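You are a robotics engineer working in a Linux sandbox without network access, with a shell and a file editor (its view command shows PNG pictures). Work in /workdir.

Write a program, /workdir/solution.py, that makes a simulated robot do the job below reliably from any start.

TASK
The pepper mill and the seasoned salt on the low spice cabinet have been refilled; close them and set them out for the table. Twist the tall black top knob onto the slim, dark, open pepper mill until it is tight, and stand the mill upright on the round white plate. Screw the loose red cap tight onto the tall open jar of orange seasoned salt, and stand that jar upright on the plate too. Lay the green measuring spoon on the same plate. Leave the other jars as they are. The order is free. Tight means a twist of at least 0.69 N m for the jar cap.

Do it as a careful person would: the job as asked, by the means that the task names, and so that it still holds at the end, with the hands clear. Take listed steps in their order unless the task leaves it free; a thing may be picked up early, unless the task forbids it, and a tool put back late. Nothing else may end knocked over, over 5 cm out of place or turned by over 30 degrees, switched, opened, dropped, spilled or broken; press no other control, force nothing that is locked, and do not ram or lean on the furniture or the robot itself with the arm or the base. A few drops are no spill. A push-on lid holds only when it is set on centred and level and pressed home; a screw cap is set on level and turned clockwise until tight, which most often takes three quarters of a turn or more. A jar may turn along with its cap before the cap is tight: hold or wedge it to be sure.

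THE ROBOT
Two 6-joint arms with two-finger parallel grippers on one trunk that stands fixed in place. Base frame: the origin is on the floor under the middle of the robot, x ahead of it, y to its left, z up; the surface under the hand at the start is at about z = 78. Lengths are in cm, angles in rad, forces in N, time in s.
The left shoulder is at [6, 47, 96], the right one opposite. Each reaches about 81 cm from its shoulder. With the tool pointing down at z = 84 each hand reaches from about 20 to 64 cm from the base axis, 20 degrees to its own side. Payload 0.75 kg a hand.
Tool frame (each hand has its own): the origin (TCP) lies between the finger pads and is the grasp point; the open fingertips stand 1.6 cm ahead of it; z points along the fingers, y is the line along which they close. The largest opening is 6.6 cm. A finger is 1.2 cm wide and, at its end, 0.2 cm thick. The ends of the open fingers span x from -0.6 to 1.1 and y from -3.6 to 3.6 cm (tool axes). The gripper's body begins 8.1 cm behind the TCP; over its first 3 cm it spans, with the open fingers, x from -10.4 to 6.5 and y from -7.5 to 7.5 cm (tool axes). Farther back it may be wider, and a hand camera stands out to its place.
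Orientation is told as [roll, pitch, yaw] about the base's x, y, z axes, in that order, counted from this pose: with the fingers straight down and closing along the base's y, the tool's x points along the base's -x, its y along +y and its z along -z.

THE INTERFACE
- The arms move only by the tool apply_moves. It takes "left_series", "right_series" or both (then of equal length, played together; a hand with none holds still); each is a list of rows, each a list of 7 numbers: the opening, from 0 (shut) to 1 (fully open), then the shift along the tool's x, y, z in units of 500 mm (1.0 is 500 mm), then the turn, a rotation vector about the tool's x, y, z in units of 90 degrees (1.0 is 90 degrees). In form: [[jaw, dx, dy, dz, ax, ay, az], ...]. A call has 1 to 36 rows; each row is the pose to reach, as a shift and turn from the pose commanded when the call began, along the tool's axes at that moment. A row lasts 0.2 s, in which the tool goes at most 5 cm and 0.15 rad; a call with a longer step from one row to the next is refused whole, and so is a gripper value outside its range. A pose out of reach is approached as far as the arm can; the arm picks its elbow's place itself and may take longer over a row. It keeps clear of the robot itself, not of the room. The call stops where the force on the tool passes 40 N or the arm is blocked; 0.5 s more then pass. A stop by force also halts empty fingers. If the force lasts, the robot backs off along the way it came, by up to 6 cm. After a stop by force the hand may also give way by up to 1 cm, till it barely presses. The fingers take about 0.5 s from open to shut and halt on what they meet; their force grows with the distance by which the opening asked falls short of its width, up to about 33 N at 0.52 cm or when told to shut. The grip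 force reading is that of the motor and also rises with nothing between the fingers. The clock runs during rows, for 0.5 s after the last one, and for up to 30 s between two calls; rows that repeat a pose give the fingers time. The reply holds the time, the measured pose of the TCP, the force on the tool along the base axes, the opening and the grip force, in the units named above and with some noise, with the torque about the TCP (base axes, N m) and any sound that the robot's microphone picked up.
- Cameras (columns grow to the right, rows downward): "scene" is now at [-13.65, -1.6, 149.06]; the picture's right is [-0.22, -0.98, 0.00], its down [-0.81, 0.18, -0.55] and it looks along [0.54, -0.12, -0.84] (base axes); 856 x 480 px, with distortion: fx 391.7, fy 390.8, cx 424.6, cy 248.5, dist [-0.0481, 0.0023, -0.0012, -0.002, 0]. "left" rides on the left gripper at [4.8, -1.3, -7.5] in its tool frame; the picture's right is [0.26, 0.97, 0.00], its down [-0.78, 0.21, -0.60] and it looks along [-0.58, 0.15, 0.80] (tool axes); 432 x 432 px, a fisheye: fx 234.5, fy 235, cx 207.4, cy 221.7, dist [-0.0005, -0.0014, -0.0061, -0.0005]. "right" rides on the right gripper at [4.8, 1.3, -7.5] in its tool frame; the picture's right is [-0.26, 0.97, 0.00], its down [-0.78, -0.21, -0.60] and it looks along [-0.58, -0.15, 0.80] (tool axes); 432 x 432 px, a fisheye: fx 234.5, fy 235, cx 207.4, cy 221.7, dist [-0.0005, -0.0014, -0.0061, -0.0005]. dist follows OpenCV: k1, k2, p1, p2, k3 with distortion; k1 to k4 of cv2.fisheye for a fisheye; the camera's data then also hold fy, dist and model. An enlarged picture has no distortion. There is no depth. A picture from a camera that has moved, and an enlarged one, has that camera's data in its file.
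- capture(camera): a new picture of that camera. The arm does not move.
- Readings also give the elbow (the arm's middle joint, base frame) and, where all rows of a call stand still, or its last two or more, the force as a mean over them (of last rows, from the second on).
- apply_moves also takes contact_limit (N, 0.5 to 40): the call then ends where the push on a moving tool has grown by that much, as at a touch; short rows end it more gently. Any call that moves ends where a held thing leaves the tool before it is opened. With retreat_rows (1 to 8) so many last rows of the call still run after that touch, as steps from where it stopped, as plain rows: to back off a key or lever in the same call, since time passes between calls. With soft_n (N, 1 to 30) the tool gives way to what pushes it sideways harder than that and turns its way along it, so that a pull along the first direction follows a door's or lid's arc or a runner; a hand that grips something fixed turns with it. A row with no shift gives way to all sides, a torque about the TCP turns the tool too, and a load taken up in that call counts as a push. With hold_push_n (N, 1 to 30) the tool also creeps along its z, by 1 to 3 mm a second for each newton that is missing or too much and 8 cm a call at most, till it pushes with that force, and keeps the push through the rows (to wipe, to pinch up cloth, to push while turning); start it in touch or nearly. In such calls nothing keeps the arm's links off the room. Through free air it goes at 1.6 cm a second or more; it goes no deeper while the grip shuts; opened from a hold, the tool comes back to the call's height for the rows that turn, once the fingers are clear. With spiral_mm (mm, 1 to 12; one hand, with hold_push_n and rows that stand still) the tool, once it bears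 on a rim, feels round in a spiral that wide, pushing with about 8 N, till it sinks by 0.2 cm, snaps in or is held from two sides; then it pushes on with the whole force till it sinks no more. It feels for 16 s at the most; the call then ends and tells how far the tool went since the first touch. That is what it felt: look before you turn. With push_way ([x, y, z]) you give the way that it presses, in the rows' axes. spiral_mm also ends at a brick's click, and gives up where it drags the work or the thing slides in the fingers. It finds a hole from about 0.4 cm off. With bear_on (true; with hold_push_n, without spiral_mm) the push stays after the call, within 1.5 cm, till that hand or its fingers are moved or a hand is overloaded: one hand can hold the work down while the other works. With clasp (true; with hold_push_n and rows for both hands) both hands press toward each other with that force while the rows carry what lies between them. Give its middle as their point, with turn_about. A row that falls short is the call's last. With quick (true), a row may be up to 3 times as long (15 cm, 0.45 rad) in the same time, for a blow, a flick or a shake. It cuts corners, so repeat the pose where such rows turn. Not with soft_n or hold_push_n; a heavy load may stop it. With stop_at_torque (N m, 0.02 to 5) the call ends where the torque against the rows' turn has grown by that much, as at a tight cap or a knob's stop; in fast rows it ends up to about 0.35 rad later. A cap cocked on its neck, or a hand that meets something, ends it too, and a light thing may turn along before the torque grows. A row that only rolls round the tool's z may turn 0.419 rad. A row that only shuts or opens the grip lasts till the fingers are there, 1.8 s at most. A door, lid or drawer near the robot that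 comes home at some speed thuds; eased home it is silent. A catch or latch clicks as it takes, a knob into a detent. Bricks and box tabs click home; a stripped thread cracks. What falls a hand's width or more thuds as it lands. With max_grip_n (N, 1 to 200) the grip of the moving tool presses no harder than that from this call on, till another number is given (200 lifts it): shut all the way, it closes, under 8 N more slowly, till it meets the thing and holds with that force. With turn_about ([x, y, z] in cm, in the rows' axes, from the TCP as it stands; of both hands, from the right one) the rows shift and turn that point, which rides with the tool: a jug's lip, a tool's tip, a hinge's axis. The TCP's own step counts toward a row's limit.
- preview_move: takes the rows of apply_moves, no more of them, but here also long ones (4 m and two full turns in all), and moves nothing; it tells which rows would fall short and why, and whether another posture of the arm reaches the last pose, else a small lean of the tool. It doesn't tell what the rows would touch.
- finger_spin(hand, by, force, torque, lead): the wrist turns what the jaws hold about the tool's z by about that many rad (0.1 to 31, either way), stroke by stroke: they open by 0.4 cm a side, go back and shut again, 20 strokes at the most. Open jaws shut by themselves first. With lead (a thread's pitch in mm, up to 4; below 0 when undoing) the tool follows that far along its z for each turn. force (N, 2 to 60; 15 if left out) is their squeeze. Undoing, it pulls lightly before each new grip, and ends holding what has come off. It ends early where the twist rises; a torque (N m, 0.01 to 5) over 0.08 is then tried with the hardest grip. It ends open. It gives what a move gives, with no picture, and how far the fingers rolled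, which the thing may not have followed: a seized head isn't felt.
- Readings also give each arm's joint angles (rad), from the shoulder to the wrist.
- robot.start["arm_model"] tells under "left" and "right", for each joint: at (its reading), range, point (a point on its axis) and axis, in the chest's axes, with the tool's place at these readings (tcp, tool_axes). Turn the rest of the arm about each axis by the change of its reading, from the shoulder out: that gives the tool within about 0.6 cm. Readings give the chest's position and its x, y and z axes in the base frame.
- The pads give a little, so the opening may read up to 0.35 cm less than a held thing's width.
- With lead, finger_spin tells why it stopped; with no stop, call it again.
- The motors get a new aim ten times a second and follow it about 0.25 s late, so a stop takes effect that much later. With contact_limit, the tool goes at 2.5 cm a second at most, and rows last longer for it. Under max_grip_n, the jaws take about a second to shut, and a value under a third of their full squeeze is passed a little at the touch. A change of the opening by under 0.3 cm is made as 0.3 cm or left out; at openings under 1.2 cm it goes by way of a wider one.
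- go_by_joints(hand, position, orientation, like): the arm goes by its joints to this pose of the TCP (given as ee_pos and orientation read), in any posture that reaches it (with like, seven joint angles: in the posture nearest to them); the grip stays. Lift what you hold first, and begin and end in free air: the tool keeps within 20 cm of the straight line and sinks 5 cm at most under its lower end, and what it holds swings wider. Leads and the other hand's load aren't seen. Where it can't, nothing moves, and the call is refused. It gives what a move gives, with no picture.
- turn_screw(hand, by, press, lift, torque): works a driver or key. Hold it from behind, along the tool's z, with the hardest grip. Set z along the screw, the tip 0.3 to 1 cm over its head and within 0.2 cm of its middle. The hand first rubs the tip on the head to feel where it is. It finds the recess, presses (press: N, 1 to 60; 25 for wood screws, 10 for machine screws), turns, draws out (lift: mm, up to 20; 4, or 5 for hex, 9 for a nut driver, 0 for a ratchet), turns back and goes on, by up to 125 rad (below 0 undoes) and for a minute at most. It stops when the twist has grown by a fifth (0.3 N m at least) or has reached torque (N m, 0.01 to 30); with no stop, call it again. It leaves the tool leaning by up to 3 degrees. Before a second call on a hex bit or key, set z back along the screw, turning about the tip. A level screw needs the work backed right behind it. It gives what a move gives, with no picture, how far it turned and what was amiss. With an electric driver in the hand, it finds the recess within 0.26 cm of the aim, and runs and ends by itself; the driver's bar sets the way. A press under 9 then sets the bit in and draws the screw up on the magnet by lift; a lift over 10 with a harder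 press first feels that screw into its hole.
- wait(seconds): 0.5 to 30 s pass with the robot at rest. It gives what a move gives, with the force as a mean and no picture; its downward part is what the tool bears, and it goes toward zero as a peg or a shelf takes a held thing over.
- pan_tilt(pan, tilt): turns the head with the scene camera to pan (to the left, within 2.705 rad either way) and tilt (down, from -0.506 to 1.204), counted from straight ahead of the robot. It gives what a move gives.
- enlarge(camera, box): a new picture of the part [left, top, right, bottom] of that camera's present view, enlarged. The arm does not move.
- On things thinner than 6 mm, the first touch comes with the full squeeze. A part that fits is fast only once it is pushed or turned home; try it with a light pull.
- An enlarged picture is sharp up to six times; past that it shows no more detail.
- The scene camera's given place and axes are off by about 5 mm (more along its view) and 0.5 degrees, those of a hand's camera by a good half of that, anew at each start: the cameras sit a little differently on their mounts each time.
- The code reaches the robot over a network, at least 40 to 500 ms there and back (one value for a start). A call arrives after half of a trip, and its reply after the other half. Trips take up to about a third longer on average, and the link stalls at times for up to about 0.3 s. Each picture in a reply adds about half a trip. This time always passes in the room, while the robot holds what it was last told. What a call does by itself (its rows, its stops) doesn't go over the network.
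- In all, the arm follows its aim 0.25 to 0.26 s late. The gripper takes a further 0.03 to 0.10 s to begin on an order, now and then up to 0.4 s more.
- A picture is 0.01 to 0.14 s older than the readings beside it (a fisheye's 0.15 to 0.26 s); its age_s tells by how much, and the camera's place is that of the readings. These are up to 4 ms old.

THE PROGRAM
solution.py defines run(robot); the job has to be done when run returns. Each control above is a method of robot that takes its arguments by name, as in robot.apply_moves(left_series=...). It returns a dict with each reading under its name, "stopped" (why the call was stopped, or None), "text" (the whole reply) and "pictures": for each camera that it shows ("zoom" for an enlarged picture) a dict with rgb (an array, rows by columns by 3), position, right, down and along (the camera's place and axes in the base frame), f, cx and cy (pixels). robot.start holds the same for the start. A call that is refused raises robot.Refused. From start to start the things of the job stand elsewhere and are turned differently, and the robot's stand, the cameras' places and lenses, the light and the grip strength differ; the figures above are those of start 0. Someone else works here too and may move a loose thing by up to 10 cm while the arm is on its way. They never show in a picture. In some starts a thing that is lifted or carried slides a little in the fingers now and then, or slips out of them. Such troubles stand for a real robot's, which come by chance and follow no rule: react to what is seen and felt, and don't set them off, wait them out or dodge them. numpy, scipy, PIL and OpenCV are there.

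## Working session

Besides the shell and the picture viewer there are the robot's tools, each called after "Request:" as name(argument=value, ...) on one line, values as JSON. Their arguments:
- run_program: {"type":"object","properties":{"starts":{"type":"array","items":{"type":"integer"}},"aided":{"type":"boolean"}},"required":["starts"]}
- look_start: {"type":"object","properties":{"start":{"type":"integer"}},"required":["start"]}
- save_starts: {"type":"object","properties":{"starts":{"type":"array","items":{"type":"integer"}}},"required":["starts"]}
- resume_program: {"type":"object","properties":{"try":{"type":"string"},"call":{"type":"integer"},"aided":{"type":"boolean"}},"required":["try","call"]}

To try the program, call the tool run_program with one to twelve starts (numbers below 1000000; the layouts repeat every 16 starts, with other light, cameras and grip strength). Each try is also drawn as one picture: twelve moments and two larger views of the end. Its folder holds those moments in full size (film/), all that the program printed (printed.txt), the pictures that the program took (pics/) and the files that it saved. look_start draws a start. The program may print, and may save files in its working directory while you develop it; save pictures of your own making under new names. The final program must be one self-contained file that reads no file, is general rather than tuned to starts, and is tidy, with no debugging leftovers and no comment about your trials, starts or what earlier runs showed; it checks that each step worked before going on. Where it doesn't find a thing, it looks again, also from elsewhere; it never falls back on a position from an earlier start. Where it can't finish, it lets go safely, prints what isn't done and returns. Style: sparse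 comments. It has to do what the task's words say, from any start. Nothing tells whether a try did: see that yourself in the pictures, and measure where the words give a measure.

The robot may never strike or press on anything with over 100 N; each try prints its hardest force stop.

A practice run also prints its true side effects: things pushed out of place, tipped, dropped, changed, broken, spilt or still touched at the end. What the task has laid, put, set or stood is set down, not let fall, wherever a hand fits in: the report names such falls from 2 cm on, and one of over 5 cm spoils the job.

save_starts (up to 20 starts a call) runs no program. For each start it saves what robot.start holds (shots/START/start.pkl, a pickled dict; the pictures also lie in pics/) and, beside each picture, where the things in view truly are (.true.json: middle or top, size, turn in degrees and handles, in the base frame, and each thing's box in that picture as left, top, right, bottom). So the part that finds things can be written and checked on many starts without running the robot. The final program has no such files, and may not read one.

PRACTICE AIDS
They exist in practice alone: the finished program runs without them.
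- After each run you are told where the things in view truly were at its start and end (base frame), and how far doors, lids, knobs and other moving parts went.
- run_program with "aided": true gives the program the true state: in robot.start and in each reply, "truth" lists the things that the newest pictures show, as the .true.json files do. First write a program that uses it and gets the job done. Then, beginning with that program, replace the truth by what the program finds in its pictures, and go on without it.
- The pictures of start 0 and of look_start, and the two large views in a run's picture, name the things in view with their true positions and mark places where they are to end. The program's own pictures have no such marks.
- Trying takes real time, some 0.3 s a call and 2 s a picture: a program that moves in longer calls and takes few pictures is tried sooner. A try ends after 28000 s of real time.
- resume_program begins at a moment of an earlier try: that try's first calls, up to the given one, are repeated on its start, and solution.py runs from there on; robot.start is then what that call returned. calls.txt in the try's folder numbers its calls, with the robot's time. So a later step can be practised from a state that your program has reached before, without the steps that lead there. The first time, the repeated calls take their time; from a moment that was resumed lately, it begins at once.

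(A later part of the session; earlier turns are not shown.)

View /workdir/runs/024_start700008/film.png

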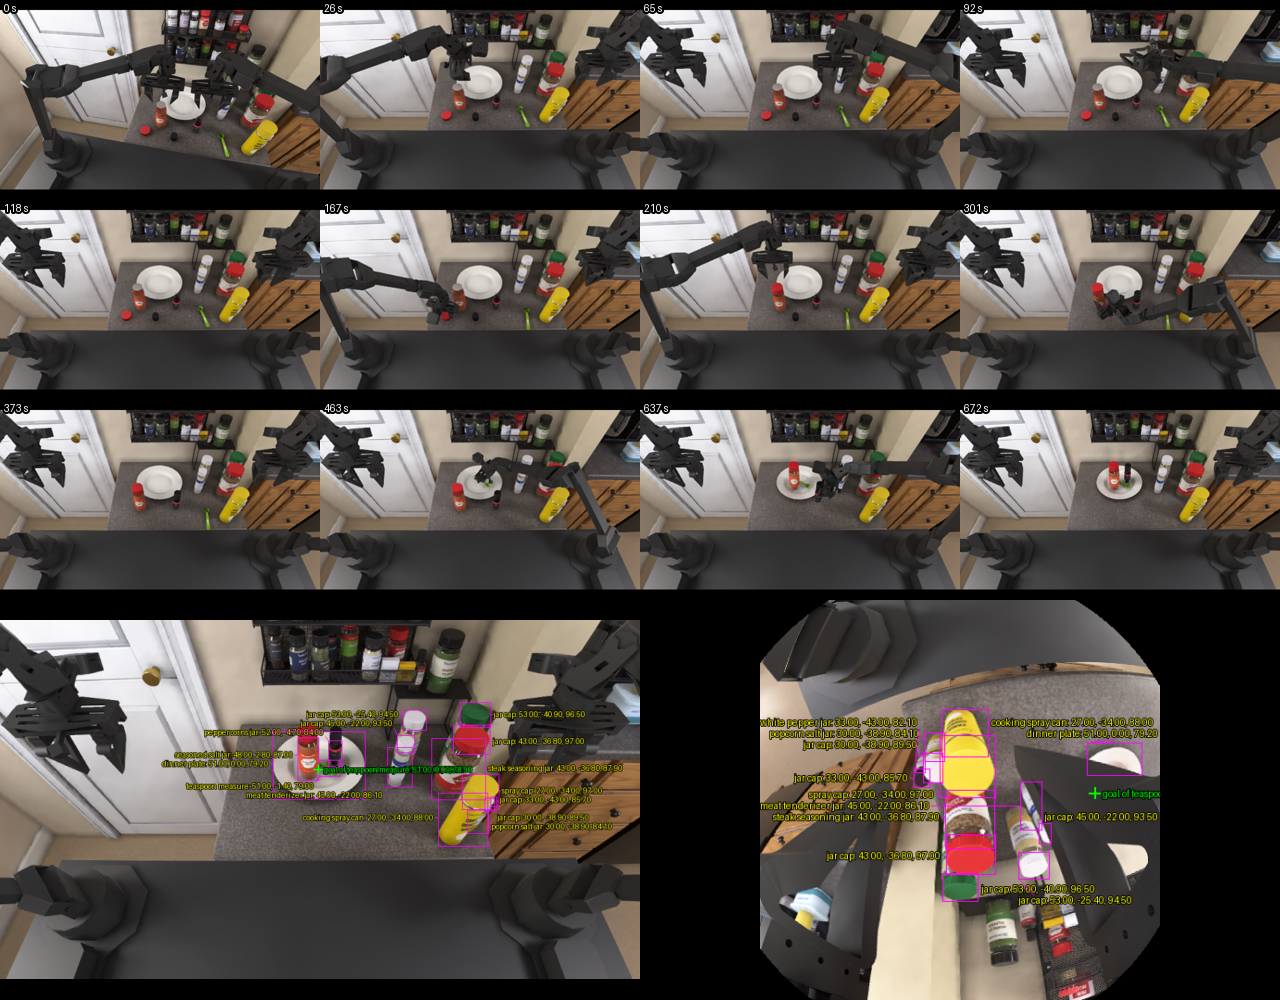

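```bash
cd /workdir && ls && wc -l src/*.py && cat build.sh && cat src/a_base.py src/b_rig.py src/c_body.py
```

```text
__pycache__
build.sh
dev
pics
runs
shots
solution.py
src
src_bak_022
start0
  286 src/a_base.py
  281 src/b_rig.py
   33 src/c_body.py
  236 src/d_see.py
  213 src/e_world.py
  121 src/f_plan.py
  227 src/g_look.py
  186 src/h_hands.py
  166 src/i_screw.py
  167 src/z_job.py
 1916 total
#!/bin/bash
# build.sh [experiment file | final]
cd /workdir
if [ "$1" = final ]; then cat src/[a-z]_*.py | grep -v '#dbg' > solution.py
elif [ -n "$1" ]; then cat src/[a-z]_*.py dev/dbg.py $1 > solution.py
else cat src/[a-z]_*.py dev/dbg.py dev/wrap.py > solution.py; fi
python3 -m py_compile solution.py
"""Cap the pepper mill and the salt jar, and set them out on the plate with the spoon.

Lengths are in cm, angles in rad. A pose is (position, 3x3 matrix of the tool's axes).
"""
import collections
import contextlib
import copy
import itertools

import cv2
import numpy as np
from scipy import ndimage
from scipy.optimize import least_squares
from scipy.sparse.csgraph import dijkstra
from scipy.spatial.transform import Rotation

TABLE = 78.0
UP = np.array([0.0, 0.0, 1.0])
DEG = np.pi / 180


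class Trouble(Exception):
    """A step did not work out."""


class Stuck(Trouble):
    """No step is left that could be tried."""


# ---------------------------------------------------------------- geometry

def norm(v):
    return np.linalg.norm(v, axis=-1)


def unit(v):
    v = np.asarray(v, float)
    return v / (norm(v)[..., None] + 1e-12)


def rot(v):
    return cv2.Rodrigues(np.asarray(v, float))[0]


def rotvec(R):
    return Rotation.from_matrix(R).as_rotvec()


def rx(a):
    c, s = np.cos(a), np.sin(a)
    return np.array([[1, 0, 0], [0, c, -s], [0, s, c]])


def ry(a):
    c, s = np.cos(a), np.sin(a)
    return np.array([[c, 0, s], [0, 1, 0], [-s, 0, c]])


def rz(a):
    c, s = np.cos(a), np.sin(a)
    return np.array([[c, -s, 0], [s, c, 0], [0, 0, 1]])


def heading(a):
    return np.array([np.cos(a), np.sin(a), 0.0])


def bearing(v):
    return np.arctan2(v[1], v[0])


def wrap(a):
    return (a + np.pi) % (2 * np.pi) - np.pi


def at_height(p, z):
    return np.array([p[0], p[1], z], float)


def angle_between(a, b):
    return np.arccos(np.clip(unit(a) @ unit(b), -1, 1))


def turn_onto(a, b):
    return rot(unit(np.cross(a, b)) * angle_between(a, b))


def blend(a, b, t):
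    return a[0] + t * (b[0] - a[0]), a[1] @ rot(t * rotvec(a[1].T @ b[1]))


def shifted(pose, by):
    return pose[0] + by, pose[1]


def backed(pose, by):
    return shifted(pose, -by * pose[1][:, 2])


def turned(pose, R, about):
    return about + R @ (pose[0] - about), R @ pose[1]


def compose(a, b):
    return a[0] + a[1] @ b[0], a[1] @ b[1]


def invert(a):
    return -a[1].T @ a[0], a[1].T


# -------------------------------------------------------------- kinematics

SIDE = {"left": -1, "right": 1}
UPPER_ARM = np.array([5.955, 0.0, 30.0])
FOREARM = 30.0
HAND = 19.975
FLANGE = np.array([[0.0, 0, 1], [0, 1, 0], [-1, 0, 0]])
Q_LOW = np.array([-2.9, -1.7, 0.68, -1.5, -1.7, -2.9])
Q_HIGH = np.array([2.9, 1.12, 2.9, 1.5, 2.08, 2.9])


def tool_axes(yaw, pitch=np.pi / 2, roll=0.0):
    """Fingers pointing along the heading yaw and down by pitch."""
    return rz(yaw) @ ry(pitch) @ rx(roll) @ FLANGE


def shoulder(side):
    return np.array([6.0, -47.0 * SIDE[side], 96.0])


def forward(side, q):
    """Pose of the tool and place of the elbow."""
    s = SIDE[side]
    upper = rz(s * q[0]) @ ry(q[1])
    elbow = shoulder(side) + upper @ UPPER_ARM
    fore = upper @ ry(q[2] - np.pi / 2)
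    R = fore @ rx(s * q[3]) @ ry(q[4]) @ rx(s * q[5]) @ FLANGE
    return elbow + FOREARM * fore[:, 0] + HAND * R[:, 2], R, elbow


def inverse(side, pose):
    """Joint angles with the elbow up and the forearm rolled least, or None out of reach."""
    s, (p, R) = SIDE[side], pose
    d = p - HAND * R[:, 2] - shoulder(side)
    span, upper = norm(d), norm(UPPER_ARM)
    if not 8 < span < upper + FOREARM - 0.01:
        return None
    crook = np.arctan2(UPPER_ARM[0], UPPER_ARM[2])
    lift = np.arccos(d[2] / span) - crook - np.arccos((upper ** 2 + span ** 2 - FOREARM ** 2) / (2 * upper * span))
    bend = np.pi + crook - np.arccos((upper ** 2 + FOREARM ** 2 - span ** 2) / (2 * upper * FOREARM))
    M = (rz(bearing(d)) @ ry(lift + bend - np.pi / 2)).T @ R @ FLANGE.T
    g = 1.0 if M[2, 0] <= 0 else -1.0
    return np.array([s * bearing(d), lift, bend, s * np.arctan2(g * M[1, 0], -g * M[2, 0]),
                     g * np.arccos(np.clip(M[0, 0], -1, 1)), s * np.arctan2(g * M[0, 1], g * M[0, 2])])


# ----------------------------------------------------------------- cameras

class View:
    """A picture with its lens and pose."""

    def __init__(self, picture):
        self.rgb = picture["rgb"]
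        self.p = np.array(picture["position"], float)
        u, _, vt = np.linalg.svd(np.array([picture["right"], picture["down"], picture["along"]], float).T)
        self.R = u @ vt
        self.f = np.array([picture["f"], picture.get("fy", picture["f"])])
        self.c = np.array([picture["cx"], picture["cy"]])
        self.model = picture.get("model")
        self.k = np.array(picture.get("dist", np.zeros(5)), float)

    def posed(self, p, R):
        other = copy.copy(self)
        other.p, other.R = p, R
        return other

    def _stretch(self, t):
        t2, k = np.minimum(t * t, 1.6), self.k
        return 1 + t2 * (k[0] + t2 * (k[1] + t2 * (k[2] + t2 * k[3])))

    def project(self, points):
        d = (np.asarray(points, float) - self.p) @ self.R
        if self.model == "fisheye":
            r = np.hypot(d[..., 0], d[..., 1]) + 1e-9
            t = np.arctan2(r, d[..., 2])
            return d[..., :2] * (t * self._stretch(t) / r)[..., None] * self.f + self.c
        xy = d[..., :2] / np.maximum(d[..., 2:], 1e-3)
        if self.model:
            x, y = xy[..., 0], xy[..., 1]
            r2, (k1, k2, p1, p2, k3) = np.minimum(x * x + y * y, 3), self.k
            m = 1 + r2 * (k1 + r2 * (k2 + r2 * k3))
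            xy = np.stack([x * m + 2 * p1 * x * y + p2 * (r2 + 2 * x * x),
                           y * m + p1 * (r2 + 2 * y * y) + 2 * p2 * x * y], -1)
        return xy * self.f + self.c

    def rays(self, pixels):
        xy = (np.asarray(pixels, float) - self.c) / self.f
        if self.model == "fisheye":
            r = t = norm(xy) + 1e-9
            for _ in range(6):
                t = r / self._stretch(t)
            d = np.concatenate([xy * (np.sin(t) / r)[..., None], np.cos(t)[..., None]], -1)
        else:
            if self.model:
                xy = cv2.undistortPoints(xy.reshape(-1, 1, 2), np.eye(3), self.k).reshape(xy.shape)
            d = unit(np.concatenate([xy, np.ones(xy.shape[:-1] + (1,))], -1))
        return d @ self.R.T

    def hit(self, pixels, z):
        d = self.rays(pixels)
        return self.p + d * ((z - self.p[2]) / d[..., 2])[..., None]

    def inside(self, pixels, margin=2):
        h, w = self.rgb.shape[:2]
        ok = (pixels >= margin).all(-1) & (pixels[..., 0] < w - margin) & (pixels[..., 1] < h - margin)
        return ok & (norm(pixels - self.c) < self.f[0]) if self.model == "fisheye" else ok


def sample(image, pixels):
    uv = np.asarray(pixels, np.float32)
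    flat = uv.reshape(-1, uv.shape[-2] if uv.ndim > 1 else 1, 2)
    out = cv2.remap(image, flat[..., 0], flat[..., 1], cv2.INTER_LINEAR, borderValue=0)
    return out.reshape(uv.shape[:-1] + image.shape[2:])


# ---------------------------------------- locating a camera by the top's grain

CELL = 0.1
GRID = np.stack(np.meshgrid(np.arange(17, 72, CELL), np.arange(-48, 34, CELL), [TABLE], indexing="ij"), -1)[:, :, 0]


def grain(view):
    """The view laid flat on the cabinet top: its fine pattern, and where that may be the top."""
    pixels = view.project(GRID)
    rgb = sample(view.rgb, pixels).astype(np.float32)
    grey = np.log(rgb.mean(2) + 5)
    fine = cv2.GaussianBlur(grey, (0, 0), 1.0) - cv2.GaussianBlur(grey, (0, 0), 4)
    smooth = cv2.GaussianBlur(rgb, (0, 0), 1.5)
    ok = view.inside(pixels) & (np.ptp(smooth, axis=2) < 0.35 * smooth.max(2)) & (np.abs(fine) < 0.25)
    ok = cv2.erode(ok.astype(np.uint8), np.ones((7, 7))) > 0
    return (ok * fine / np.sqrt(cv2.GaussianBlur(fine * fine * ok, (0, 0), 6) + 1e-4)).astype(np.float32), ok


def match_grain(view, chart, search, half):
    """Pairs of a pixel of the view and the point of the chart that looks the same."""
    pattern, ok = grain(view)
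    padded = cv2.copyMakeBorder(chart, *[search] * 4, cv2.BORDER_CONSTANT, value=0)
    seen, found = [], []
    for i in range(half, GRID.shape[0] - half, 22):
        for j in range(half, GRID.shape[1] - half, 22):
            patch = np.s_[i - half:i + half, j - half:j + half]
            if not ok[i, j] or ok[patch].mean() < 0.85 or unit(view.p - GRID[i, j])[2] < 0.45:
                continue
            window = padded[i - half:i + half + 2 * search, j - half:j + half + 2 * search]
            m = cv2.matchTemplate(window, pattern[patch], cv2.TM_CCORR) / (2 * half) ** 2
            _, best, _, (b, a) = cv2.minMaxLoc(m)
            if best > 0.27 and 0 < a < 2 * search and 0 < b < 2 * search:
                da = (m[a - 1, b] - m[a + 1, b]) / (2 * (m[a - 1, b] - 2 * best + m[a + 1, b]))
                db = (m[a, b - 1] - m[a, b + 1]) / (2 * (m[a, b - 1] - 2 * best + m[a, b + 1]))
                seen.append(GRID[i, j] - [CELL / 2, CELL / 2, 0])
                found.append(seen[-1] + CELL * np.array([a + da - search, b + db - search, 0]))
    return view.project(np.reshape(seen, (-1, 3))), np.reshape(found, (-1, 3))


def locate(view, chart):
    """Rays in the camera's axes and the chart points they meet, or None."""
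    for search, half in ((50, 20), (10, 16), (4, 16)):
        pixels, points = match_grain(view, chart, search, half)
        if len(points) < 12:
            return None
        if search > 10:
            rays = view.rays(pixels) @ view.R
            good = cv2.solvePnPRansac(points - view.p, rays[:, :2] / rays[:, 2:], np.eye(3), None,
                                      reprojectionError=0.012, iterationsCount=500, flags=cv2.SOLVEPNP_AP3P)[3]
            if good is None or len(good) < 8:
                return None
            pixels, points = pixels[good[:, 0]], points[good[:, 0]]
        fit = least_squares(lambda x: (view.posed(view.p + x[:3], rot(x[3:]) @ view.R).project(points) - pixels).ravel(),
                            np.zeros(6), loss="cauchy", f_scale=1.0)
        view = view.posed(view.p + fit.x[:3], rot(fit.x[3:]) @ view.R)
    good = np.flatnonzero(norm(fit.fun.reshape(-1, 2)) < 0.8)
    if len(good) < 25:
        return None
    good = good[::len(good) // 90 + 1]
    return view.rays(pixels[good]) @ view.R, points[good]


# ------------------------------------------------------------- the robot

FULL_OPENING = 6.6
STRAIGHT_WRIST = 0.12
ARM_SPREAD = np.array([2 * DEG] * 6 + [0.3] * 3 + [0.4 * DEG] * 3 + [0.15, 0.15, 0.25] + [0.15 * DEG] * 3)
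HEAD_SPREAD = np.array([0.5, 0.5, 1.2] + [0.6 * DEG] * 3)


# How far a joint's aim must lie beyond it, going either way: a constant and a part of the load's moment.
LAGS = {1: np.array([[2, 7.5, 1.5, 1.3, 2.4, 2.4], [0, -1.7, 0, 0, -7.5, 0]]) / 1e3,
        -1: np.array([[-2, -9.5, -12.5, -0.6, -3.3, -1], [0, -5.1, 0, 0, -11, 0]]) / 1e3}


def moments(side, q):
    """What the arm's weight puts on each joint, in relative units."""
    p, R, elbow = forward(side, q)
    out, wrist = heading(SIDE[side] * q[0]), p - HAND * R[:, 2]
    hand = 0.035 * (p - wrist) @ out
    fore = hand + 0.11 * (wrist - elbow) @ out
    return np.array([0, fore + 0.19 * (elbow - shoulder(side)) @ out, fore, 0, hand * np.cos(q[3]), 0])


def true_joints(side, q, errors):
    """Joint readings corrected for their zero and for the sag under the arm's weight."""
    return q + errors[:6] + (moments(side, q) - [0, 6, 3, 0, 0, 0]) * [0, errors[15], errors[16], 0, errors[17], 0]


def true_camera(side, q, view, errors):
    p0, R0, _ = forward(side, q)
    p, R, _ = forward(side, true_joints(side, q, errors))
    return p + errors[12:15] + R @ (R0.T @ (view.p - p0) + errors[6:9]), R @ rot(errors[9:12]) @ R0.T @ view.R


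class Arm:
    """One arm, moved by true poses; it allows for the errors of its readings and for friction."""

    def __init__(self, rig, side):
        self.rig, self.side = rig, side
        self.errors = np.zeros(len(ARM_SPREAD))
        self.opening = FULL_OPENING
        self.load = None
        self.extra_lag = {1: np.zeros(6), -1: np.zeros(6)}
        self.commanded = self.q

    def reading(self, name):
        return self.rig.readings[f"{self.side}_{name}"]

    @property
    def q(self):
        return np.delete(self.reading("joint angles"), 2)

    @property
    def partner(self):
        return next(arm for arm in self.rig.arms.values() if arm is not self)

    @property
    def balls(self):
        return arm_balls(self, self.q, hand_balls(self.side, self.reading("opening")))

    def pose_at(self, q):
        p, R, _ = forward(self.side, true_joints(self.side, q, self.errors))
        return p + self.errors[12:15], R

    @property
    def pose(self):
        return self.pose_at(self.q)

    def joints(self, pose):
        """The readings at which the tool truly has this pose, or None."""
        q = inverse(self.side, shifted(pose, -self.errors[12:15]))
        if q is None:
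            return None
        q = 2 * q - true_joints(self.side, q, self.errors)
        return q if (q > Q_LOW).all() and (q < Q_HIGH).all() else None

    def between(self, a, b, step):
        (p0, R0, _), (p1, R1, _) = forward(self.side, a), forward(self.side, b)
        n = int(max(norm(p1 - p0) / step, np.abs(b - a).sum() / (0.06 * step + 0.03),
                    norm(rotvec(R0.T @ R1)) / (0.06 + 0.018 * step))) + 1
        return [a + (b - a) * (i + 1) / n for i in range(n)]

    def line(self, start, end, step=2.0):
        n = int(max(norm(end[0] - start[0]) / step, norm(rotvec(start[1].T @ end[1])) / 0.2)) + 1
        path = [self.joints(blend(start, end, (i + 1) / n)) for i in range(n)]
        return None if any(q is None for q in path) else path

    def send(self, aims):
        """Play joint aims as rows; gives the reason for a stop, or None."""
        p0, R0, _ = forward(self.side, self.commanded)
        rows = []
        for q in aims:
            p, R, _ = forward(self.side, q)
            rows.append([self.opening / FULL_OPENING, *(R0.T @ (p - p0) / 50), *(rotvec(R0.T @ R) / (np.pi / 2))])
        reply = self.rig.call("apply_moves", **{f"{self.side}_series": np.round(rows, 6).tolist()})
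        stopped = reply["stopped"] or ("out of reach" if "hand out of reach" in reply["text"] else None)
        self.commanded = self.q if stopped else aims[-1]
        return stopped

    def hop(self, aim):
        """Go by the joints: rows can't be trusted to pass a straight wrist."""
        p, R, _ = forward(self.side, aim)
        angles = Rotation.from_matrix(R @ tool_axes(0).T).as_euler("xyz")
        stopped = self.rig.call("go_by_joints", hand=self.side, position=p.tolist(), orientation=angles.tolist(),
                                like=np.insert(aim, 2, 0).tolist())["stopped"]
        self.commanded = self.q if stopped else aim
        return stopped

    def play(self, aims):
        while aims:
            bent = [abs(aim[4]) > STRAIGHT_WRIST for aim in aims] + [False]
            if bent[0] or not any(bent):
                count = min(bent.index(False) or len(aims), 36)
                stopped = self.send(aims[:count])
            else:
                count = bent.index(True) + 1
                stopped = self.hop(aims[count - 1])
            if stopped:
                return stopped
            aims = aims[count:]
        return None

    def lag(self, ways, q):
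        ahead, back = (LAGS[s][0] + LAGS[s][1] * moments(self.side, q) + self.extra_lag[s] for s in (1, -1))
        return (ahead + back) / 2 + ways * (ahead - back) / 2

    def subdivided(self, start, path, step):
        return [q for a, b in zip([start] + path, path) for q in self.between(a, b, step)]

    def follow(self, path, step=2.5, touching=False):
        """Go through these joint readings, each joint led by the lag it shows in its direction.
        In free air, what is missed at the end corrects the lags."""
        fine = self.subdivided(self.q, path, step)
        lead, ways, anchor, aims = self.commanded - self.q, np.zeros(6), self.q, []
        for q in fine:
            going = np.abs(q - anchor) > 0.002
            ways, anchor = np.where(going, np.sign(q - anchor), ways), np.where(going, q, anchor)
            lag = self.lag(ways, q)
            insist = (ways * lead > ways * lag) & (len(fine) == 1 and not touching)
            aims.append(q + np.where((ways == 0) | insist, lead, lag))
        stopped = self.play(self.subdivided(self.commanded, aims + aims[-1:] * 2, 4.5))
        if not stopped and not touching:
            missed = np.clip(fine[-1] - self.q, -0.012, 0.012)
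            for sign in (1, -1):
                self.extra_lag[sign] += missed * (0.1 * (ways != 0) + 0.15 * (ways == sign))
        return stopped

    def go(self, pose, step=2.0, touching=False):
        path = self.line(self.pose, pose, step)
        if path is None:
            raise Trouble(f"the {self.side} hand can't reach {np.round(pose[0], 1)}")
        return self.follow(path, step, touching)

    def miss(self, pose):
        p, R = self.pose
        return max(norm(pose[0] - p), 10 * norm(rotvec(R.T @ pose[1])))

    def reach(self, pose, step=2.0, within=0.12):
        """Go to a pose in free air and correct until the readings agree."""
        for _ in range(5):
            if self.go(pose, step):
                raise Trouble(f"the {self.side} arm was stopped")
            if self.miss(pose) < within:
                break

    def bear(self, down):
        """Take the lead off the joints, so that the hand stays put when jostled, and lean down a little."""
        q = self.joints(shifted(self.pose, -down * UP))
        self.play(self.between(self.commanded, (self.q if q is None else q) + self.lag(0, self.q), 0.5))

    def roll(self, by, step=0.13):
        count = int(abs(by) / step) + 1
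        return self.play([self.commanded + [0, 0, 0, 0, 0, SIDE[self.side] * by * (i + 1) / count] for i in range(count)])

    def roll_friction(self):
        """The torque about the vertical that is read while the empty hand rolls clockwise."""
        torques = []
        for _ in range(4):
            self.roll(3 * DEG)
            torques.append(self.reading("ft_torque")[2])
        self.roll(-12 * DEG)
        return np.mean(torques[1:])

    def jaws(self, opening):
        self.opening = min(opening, FULL_OPENING)
        self.send([self.commanded] * 3)
        return self.reading("opening")


class Rig:
    """The robot with both arms and its cameras, calibrated against the cabinet top."""

    def __init__(self, robot):
        self.robot = robot
        self.readings = robot.start
        self.arms = {side: Arm(self, side) for side in SIDE}
        self.head = np.zeros(6)
        self.scene = self.chart = None
        self.sightings, self.calibrated = [], False

    def call(self, name, **arguments):
        try:
            reply = getattr(self.robot, name)(**arguments)
        except self.robot.Refused as refusal:
            raise Trouble(f"{name} was refused: {refusal}") from None
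        trace(self, name, arguments, reply)  #dbg
        if "left_ee_pos" in reply:
            self.readings = reply
        return reply

    def true_scene(self, view, head=None):
        head = self.head if head is None else head
        return view.posed(view.p + view.R @ head[:3], view.R @ rot(head[3:]))

    def aim_head(self, pan, tilt):
        self.call("pan_tilt", pan=pan, tilt=tilt)
        self.scene = View(self.call("capture", camera="scene")["pictures"]["scene"])

    def zoom(self, point, times):
        """An enlarged scene picture round a point, as the camera gives it."""
        h, w = self.scene.rgb.shape[:2]
        half = np.array([w, h]) / (2 * times)
        centre = np.clip(self.true_scene(self.scene).project(point), half, [w, h] - half)
        box = [int(round(v)) for v in (*(centre - half), *(centre + half))]
        return View(self.call("enlarge", camera="scene", box=box)["pictures"]["zoom"])

    def make_chart(self, views):
        self.chart, self.chart_view = np.zeros(GRID.shape[:2], np.float32), views[0]
        self.sightings = []
        for view in views:
            pattern, ok = grain(view)
            self.chart[ok] = pattern[ok]

    def hand_picture(self, arm):
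        self.call("wait", seconds=0.5)
        return View(self.call("capture", camera=arm.side)["pictures"][arm.side]), arm.q

    def sight(self, arm, view, q):
        """Keep what a hand's picture tells about that arm's errors."""
        pairs = locate(view, self.chart)
        if pairs is not None:
            rays, points = pairs
            self.sightings.append((arm.side, q, view, rays, (points - self.chart_view.p) @ self.chart_view.R))

    def calibrate(self):
        n = len(ARM_SPREAD)
        spread = np.r_[HEAD_SPREAD, ARM_SPREAD, ARM_SPREAD]
        place = {"left": slice(6, 6 + n), "right": slice(6 + n, 6 + 2 * n)}

        def misfit(x, sighting):
            side, q, view, rays, chart_rays = sighting
            scene = self.true_scene(self.chart_view, x[:6])
            d = chart_rays @ scene.R.T
            p, R = true_camera(side, q, view, x[place[side]])
            seen = unit((scene.p + d * (TABLE - scene.p[2]) / d[:, 2:] - p) @ R)
            return (seen - rays).ravel() * 3000 / np.sqrt(len(rays))

        def solve():
            x = np.zeros(len(spread))
            for _ in range(3):
                H, g = np.diag(spread ** -2.0), x / spread ** 2
                for sighting in self.sightings:
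                    r = misfit(x, sighting)
                    J = np.zeros((len(r), len(x)))
                    for i in np.r_[0:6, place[sighting[0]]]:
                        J[:, i] = (misfit(x + 1e-5 * (np.arange(len(x)) == i), sighting) - r) / 1e-5
                    H, g = H + J.T @ J, g + J.T @ r
                x = x - np.linalg.solve(H, g)
            return x, [norm(misfit(x, sighting)) for sighting in self.sightings]

        x, misfits = solve()
        while max(misfits, default=0) > 10:
            del self.sightings[np.argmax(misfits)]
            x, misfits = solve()
        note('calibration', np.array(misfits))  #dbg
        if any(sum(sighting[0] == side for sighting in self.sightings) < 4 for side in SIDE):
            raise Trouble("the hands' cameras couldn't be matched with the head's")
        self.head, self.calibrated = x[:6], True
        for side, arm in self.arms.items():
            arm.errors = x[place[side]]


# ------------------------------------------------- the robot's body as balls

DECK_TOP, DECK_FRONT = 83.3, 18.2
FINGER_BALLS = [(0.25, 0.2, 1.2, 0.5), (0.2, 0.5, 0.1, 0.7), (0.5, 0.95, -1.4, 0.85), (-0.5, 0.95, -1.4, 0.85),
                (1.0, 1.45, -3.1, 1.1), (-1.0, 1.45, -3.1, 1.1), (1.6, 1.7, -5.1, 1.2), (-1.6, 1.7, -5.1, 1.2),
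                (0.0, 1.7, -5.1, 1.2), (1.0, 1.7, -7.0, 1.2), (-1.0, 1.7, -7.0, 1.2)]
PALM_BALLS = ([(x, y, -8.8, 1.5) for x in (-1, 1) for y in np.linspace(-6.4, 6.4, 7)]
              + [(x, y, z, 1.8) for x, z in ((-9.7, -11.1), (-7.6, -12.2)) for y in (-1.1, 1.1)]
              + [(-5.0, 0, -12.5, 1.5), (-1.2, 0, -12, 3.0), (0, 0, -15.5, 3.8), (0, 0, -19, 3.8)])
N_FINGER_BALLS = 2 * len(FINGER_BALLS)


def hand_balls(side, opening):
    """Rows of centre and radius in the tool's axes: the fingers first, the camera last."""
    fingers = [(x, s * (opening / 2 + y), z, r) for x, y, z, r in FINGER_BALLS for s in (-1, 1)]
    return np.array(fingers + PALM_BALLS + [(3.3, 1.3 * SIDE[side], -8.7, 0.7), (5.4, 1.3 * SIDE[side], -8.3, 1.3)])


def placed(pose, balls):
    return np.c_[pose[0] + balls[:, :3] @ pose[1].T, balls[:, 3]]


def rod(a, b, radii):
    return np.c_[np.linspace(a, b, len(radii)), radii]


def arm_balls(arm, q, hand):
    pose, elbow = arm.pose_at(q), forward(arm.side, q)[2]
    wrist = pose[0] - HAND * pose[1][:, 2]
    return np.vstack([placed(pose, hand), rod(wrist, elbow, [3.6, 3.6, 3.6, 3.5, 3.3, 3, 3, 3, 3.5, 4.5]),
                      rod(elbow, shoulder(arm.side), [4.5] * 6)])
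```

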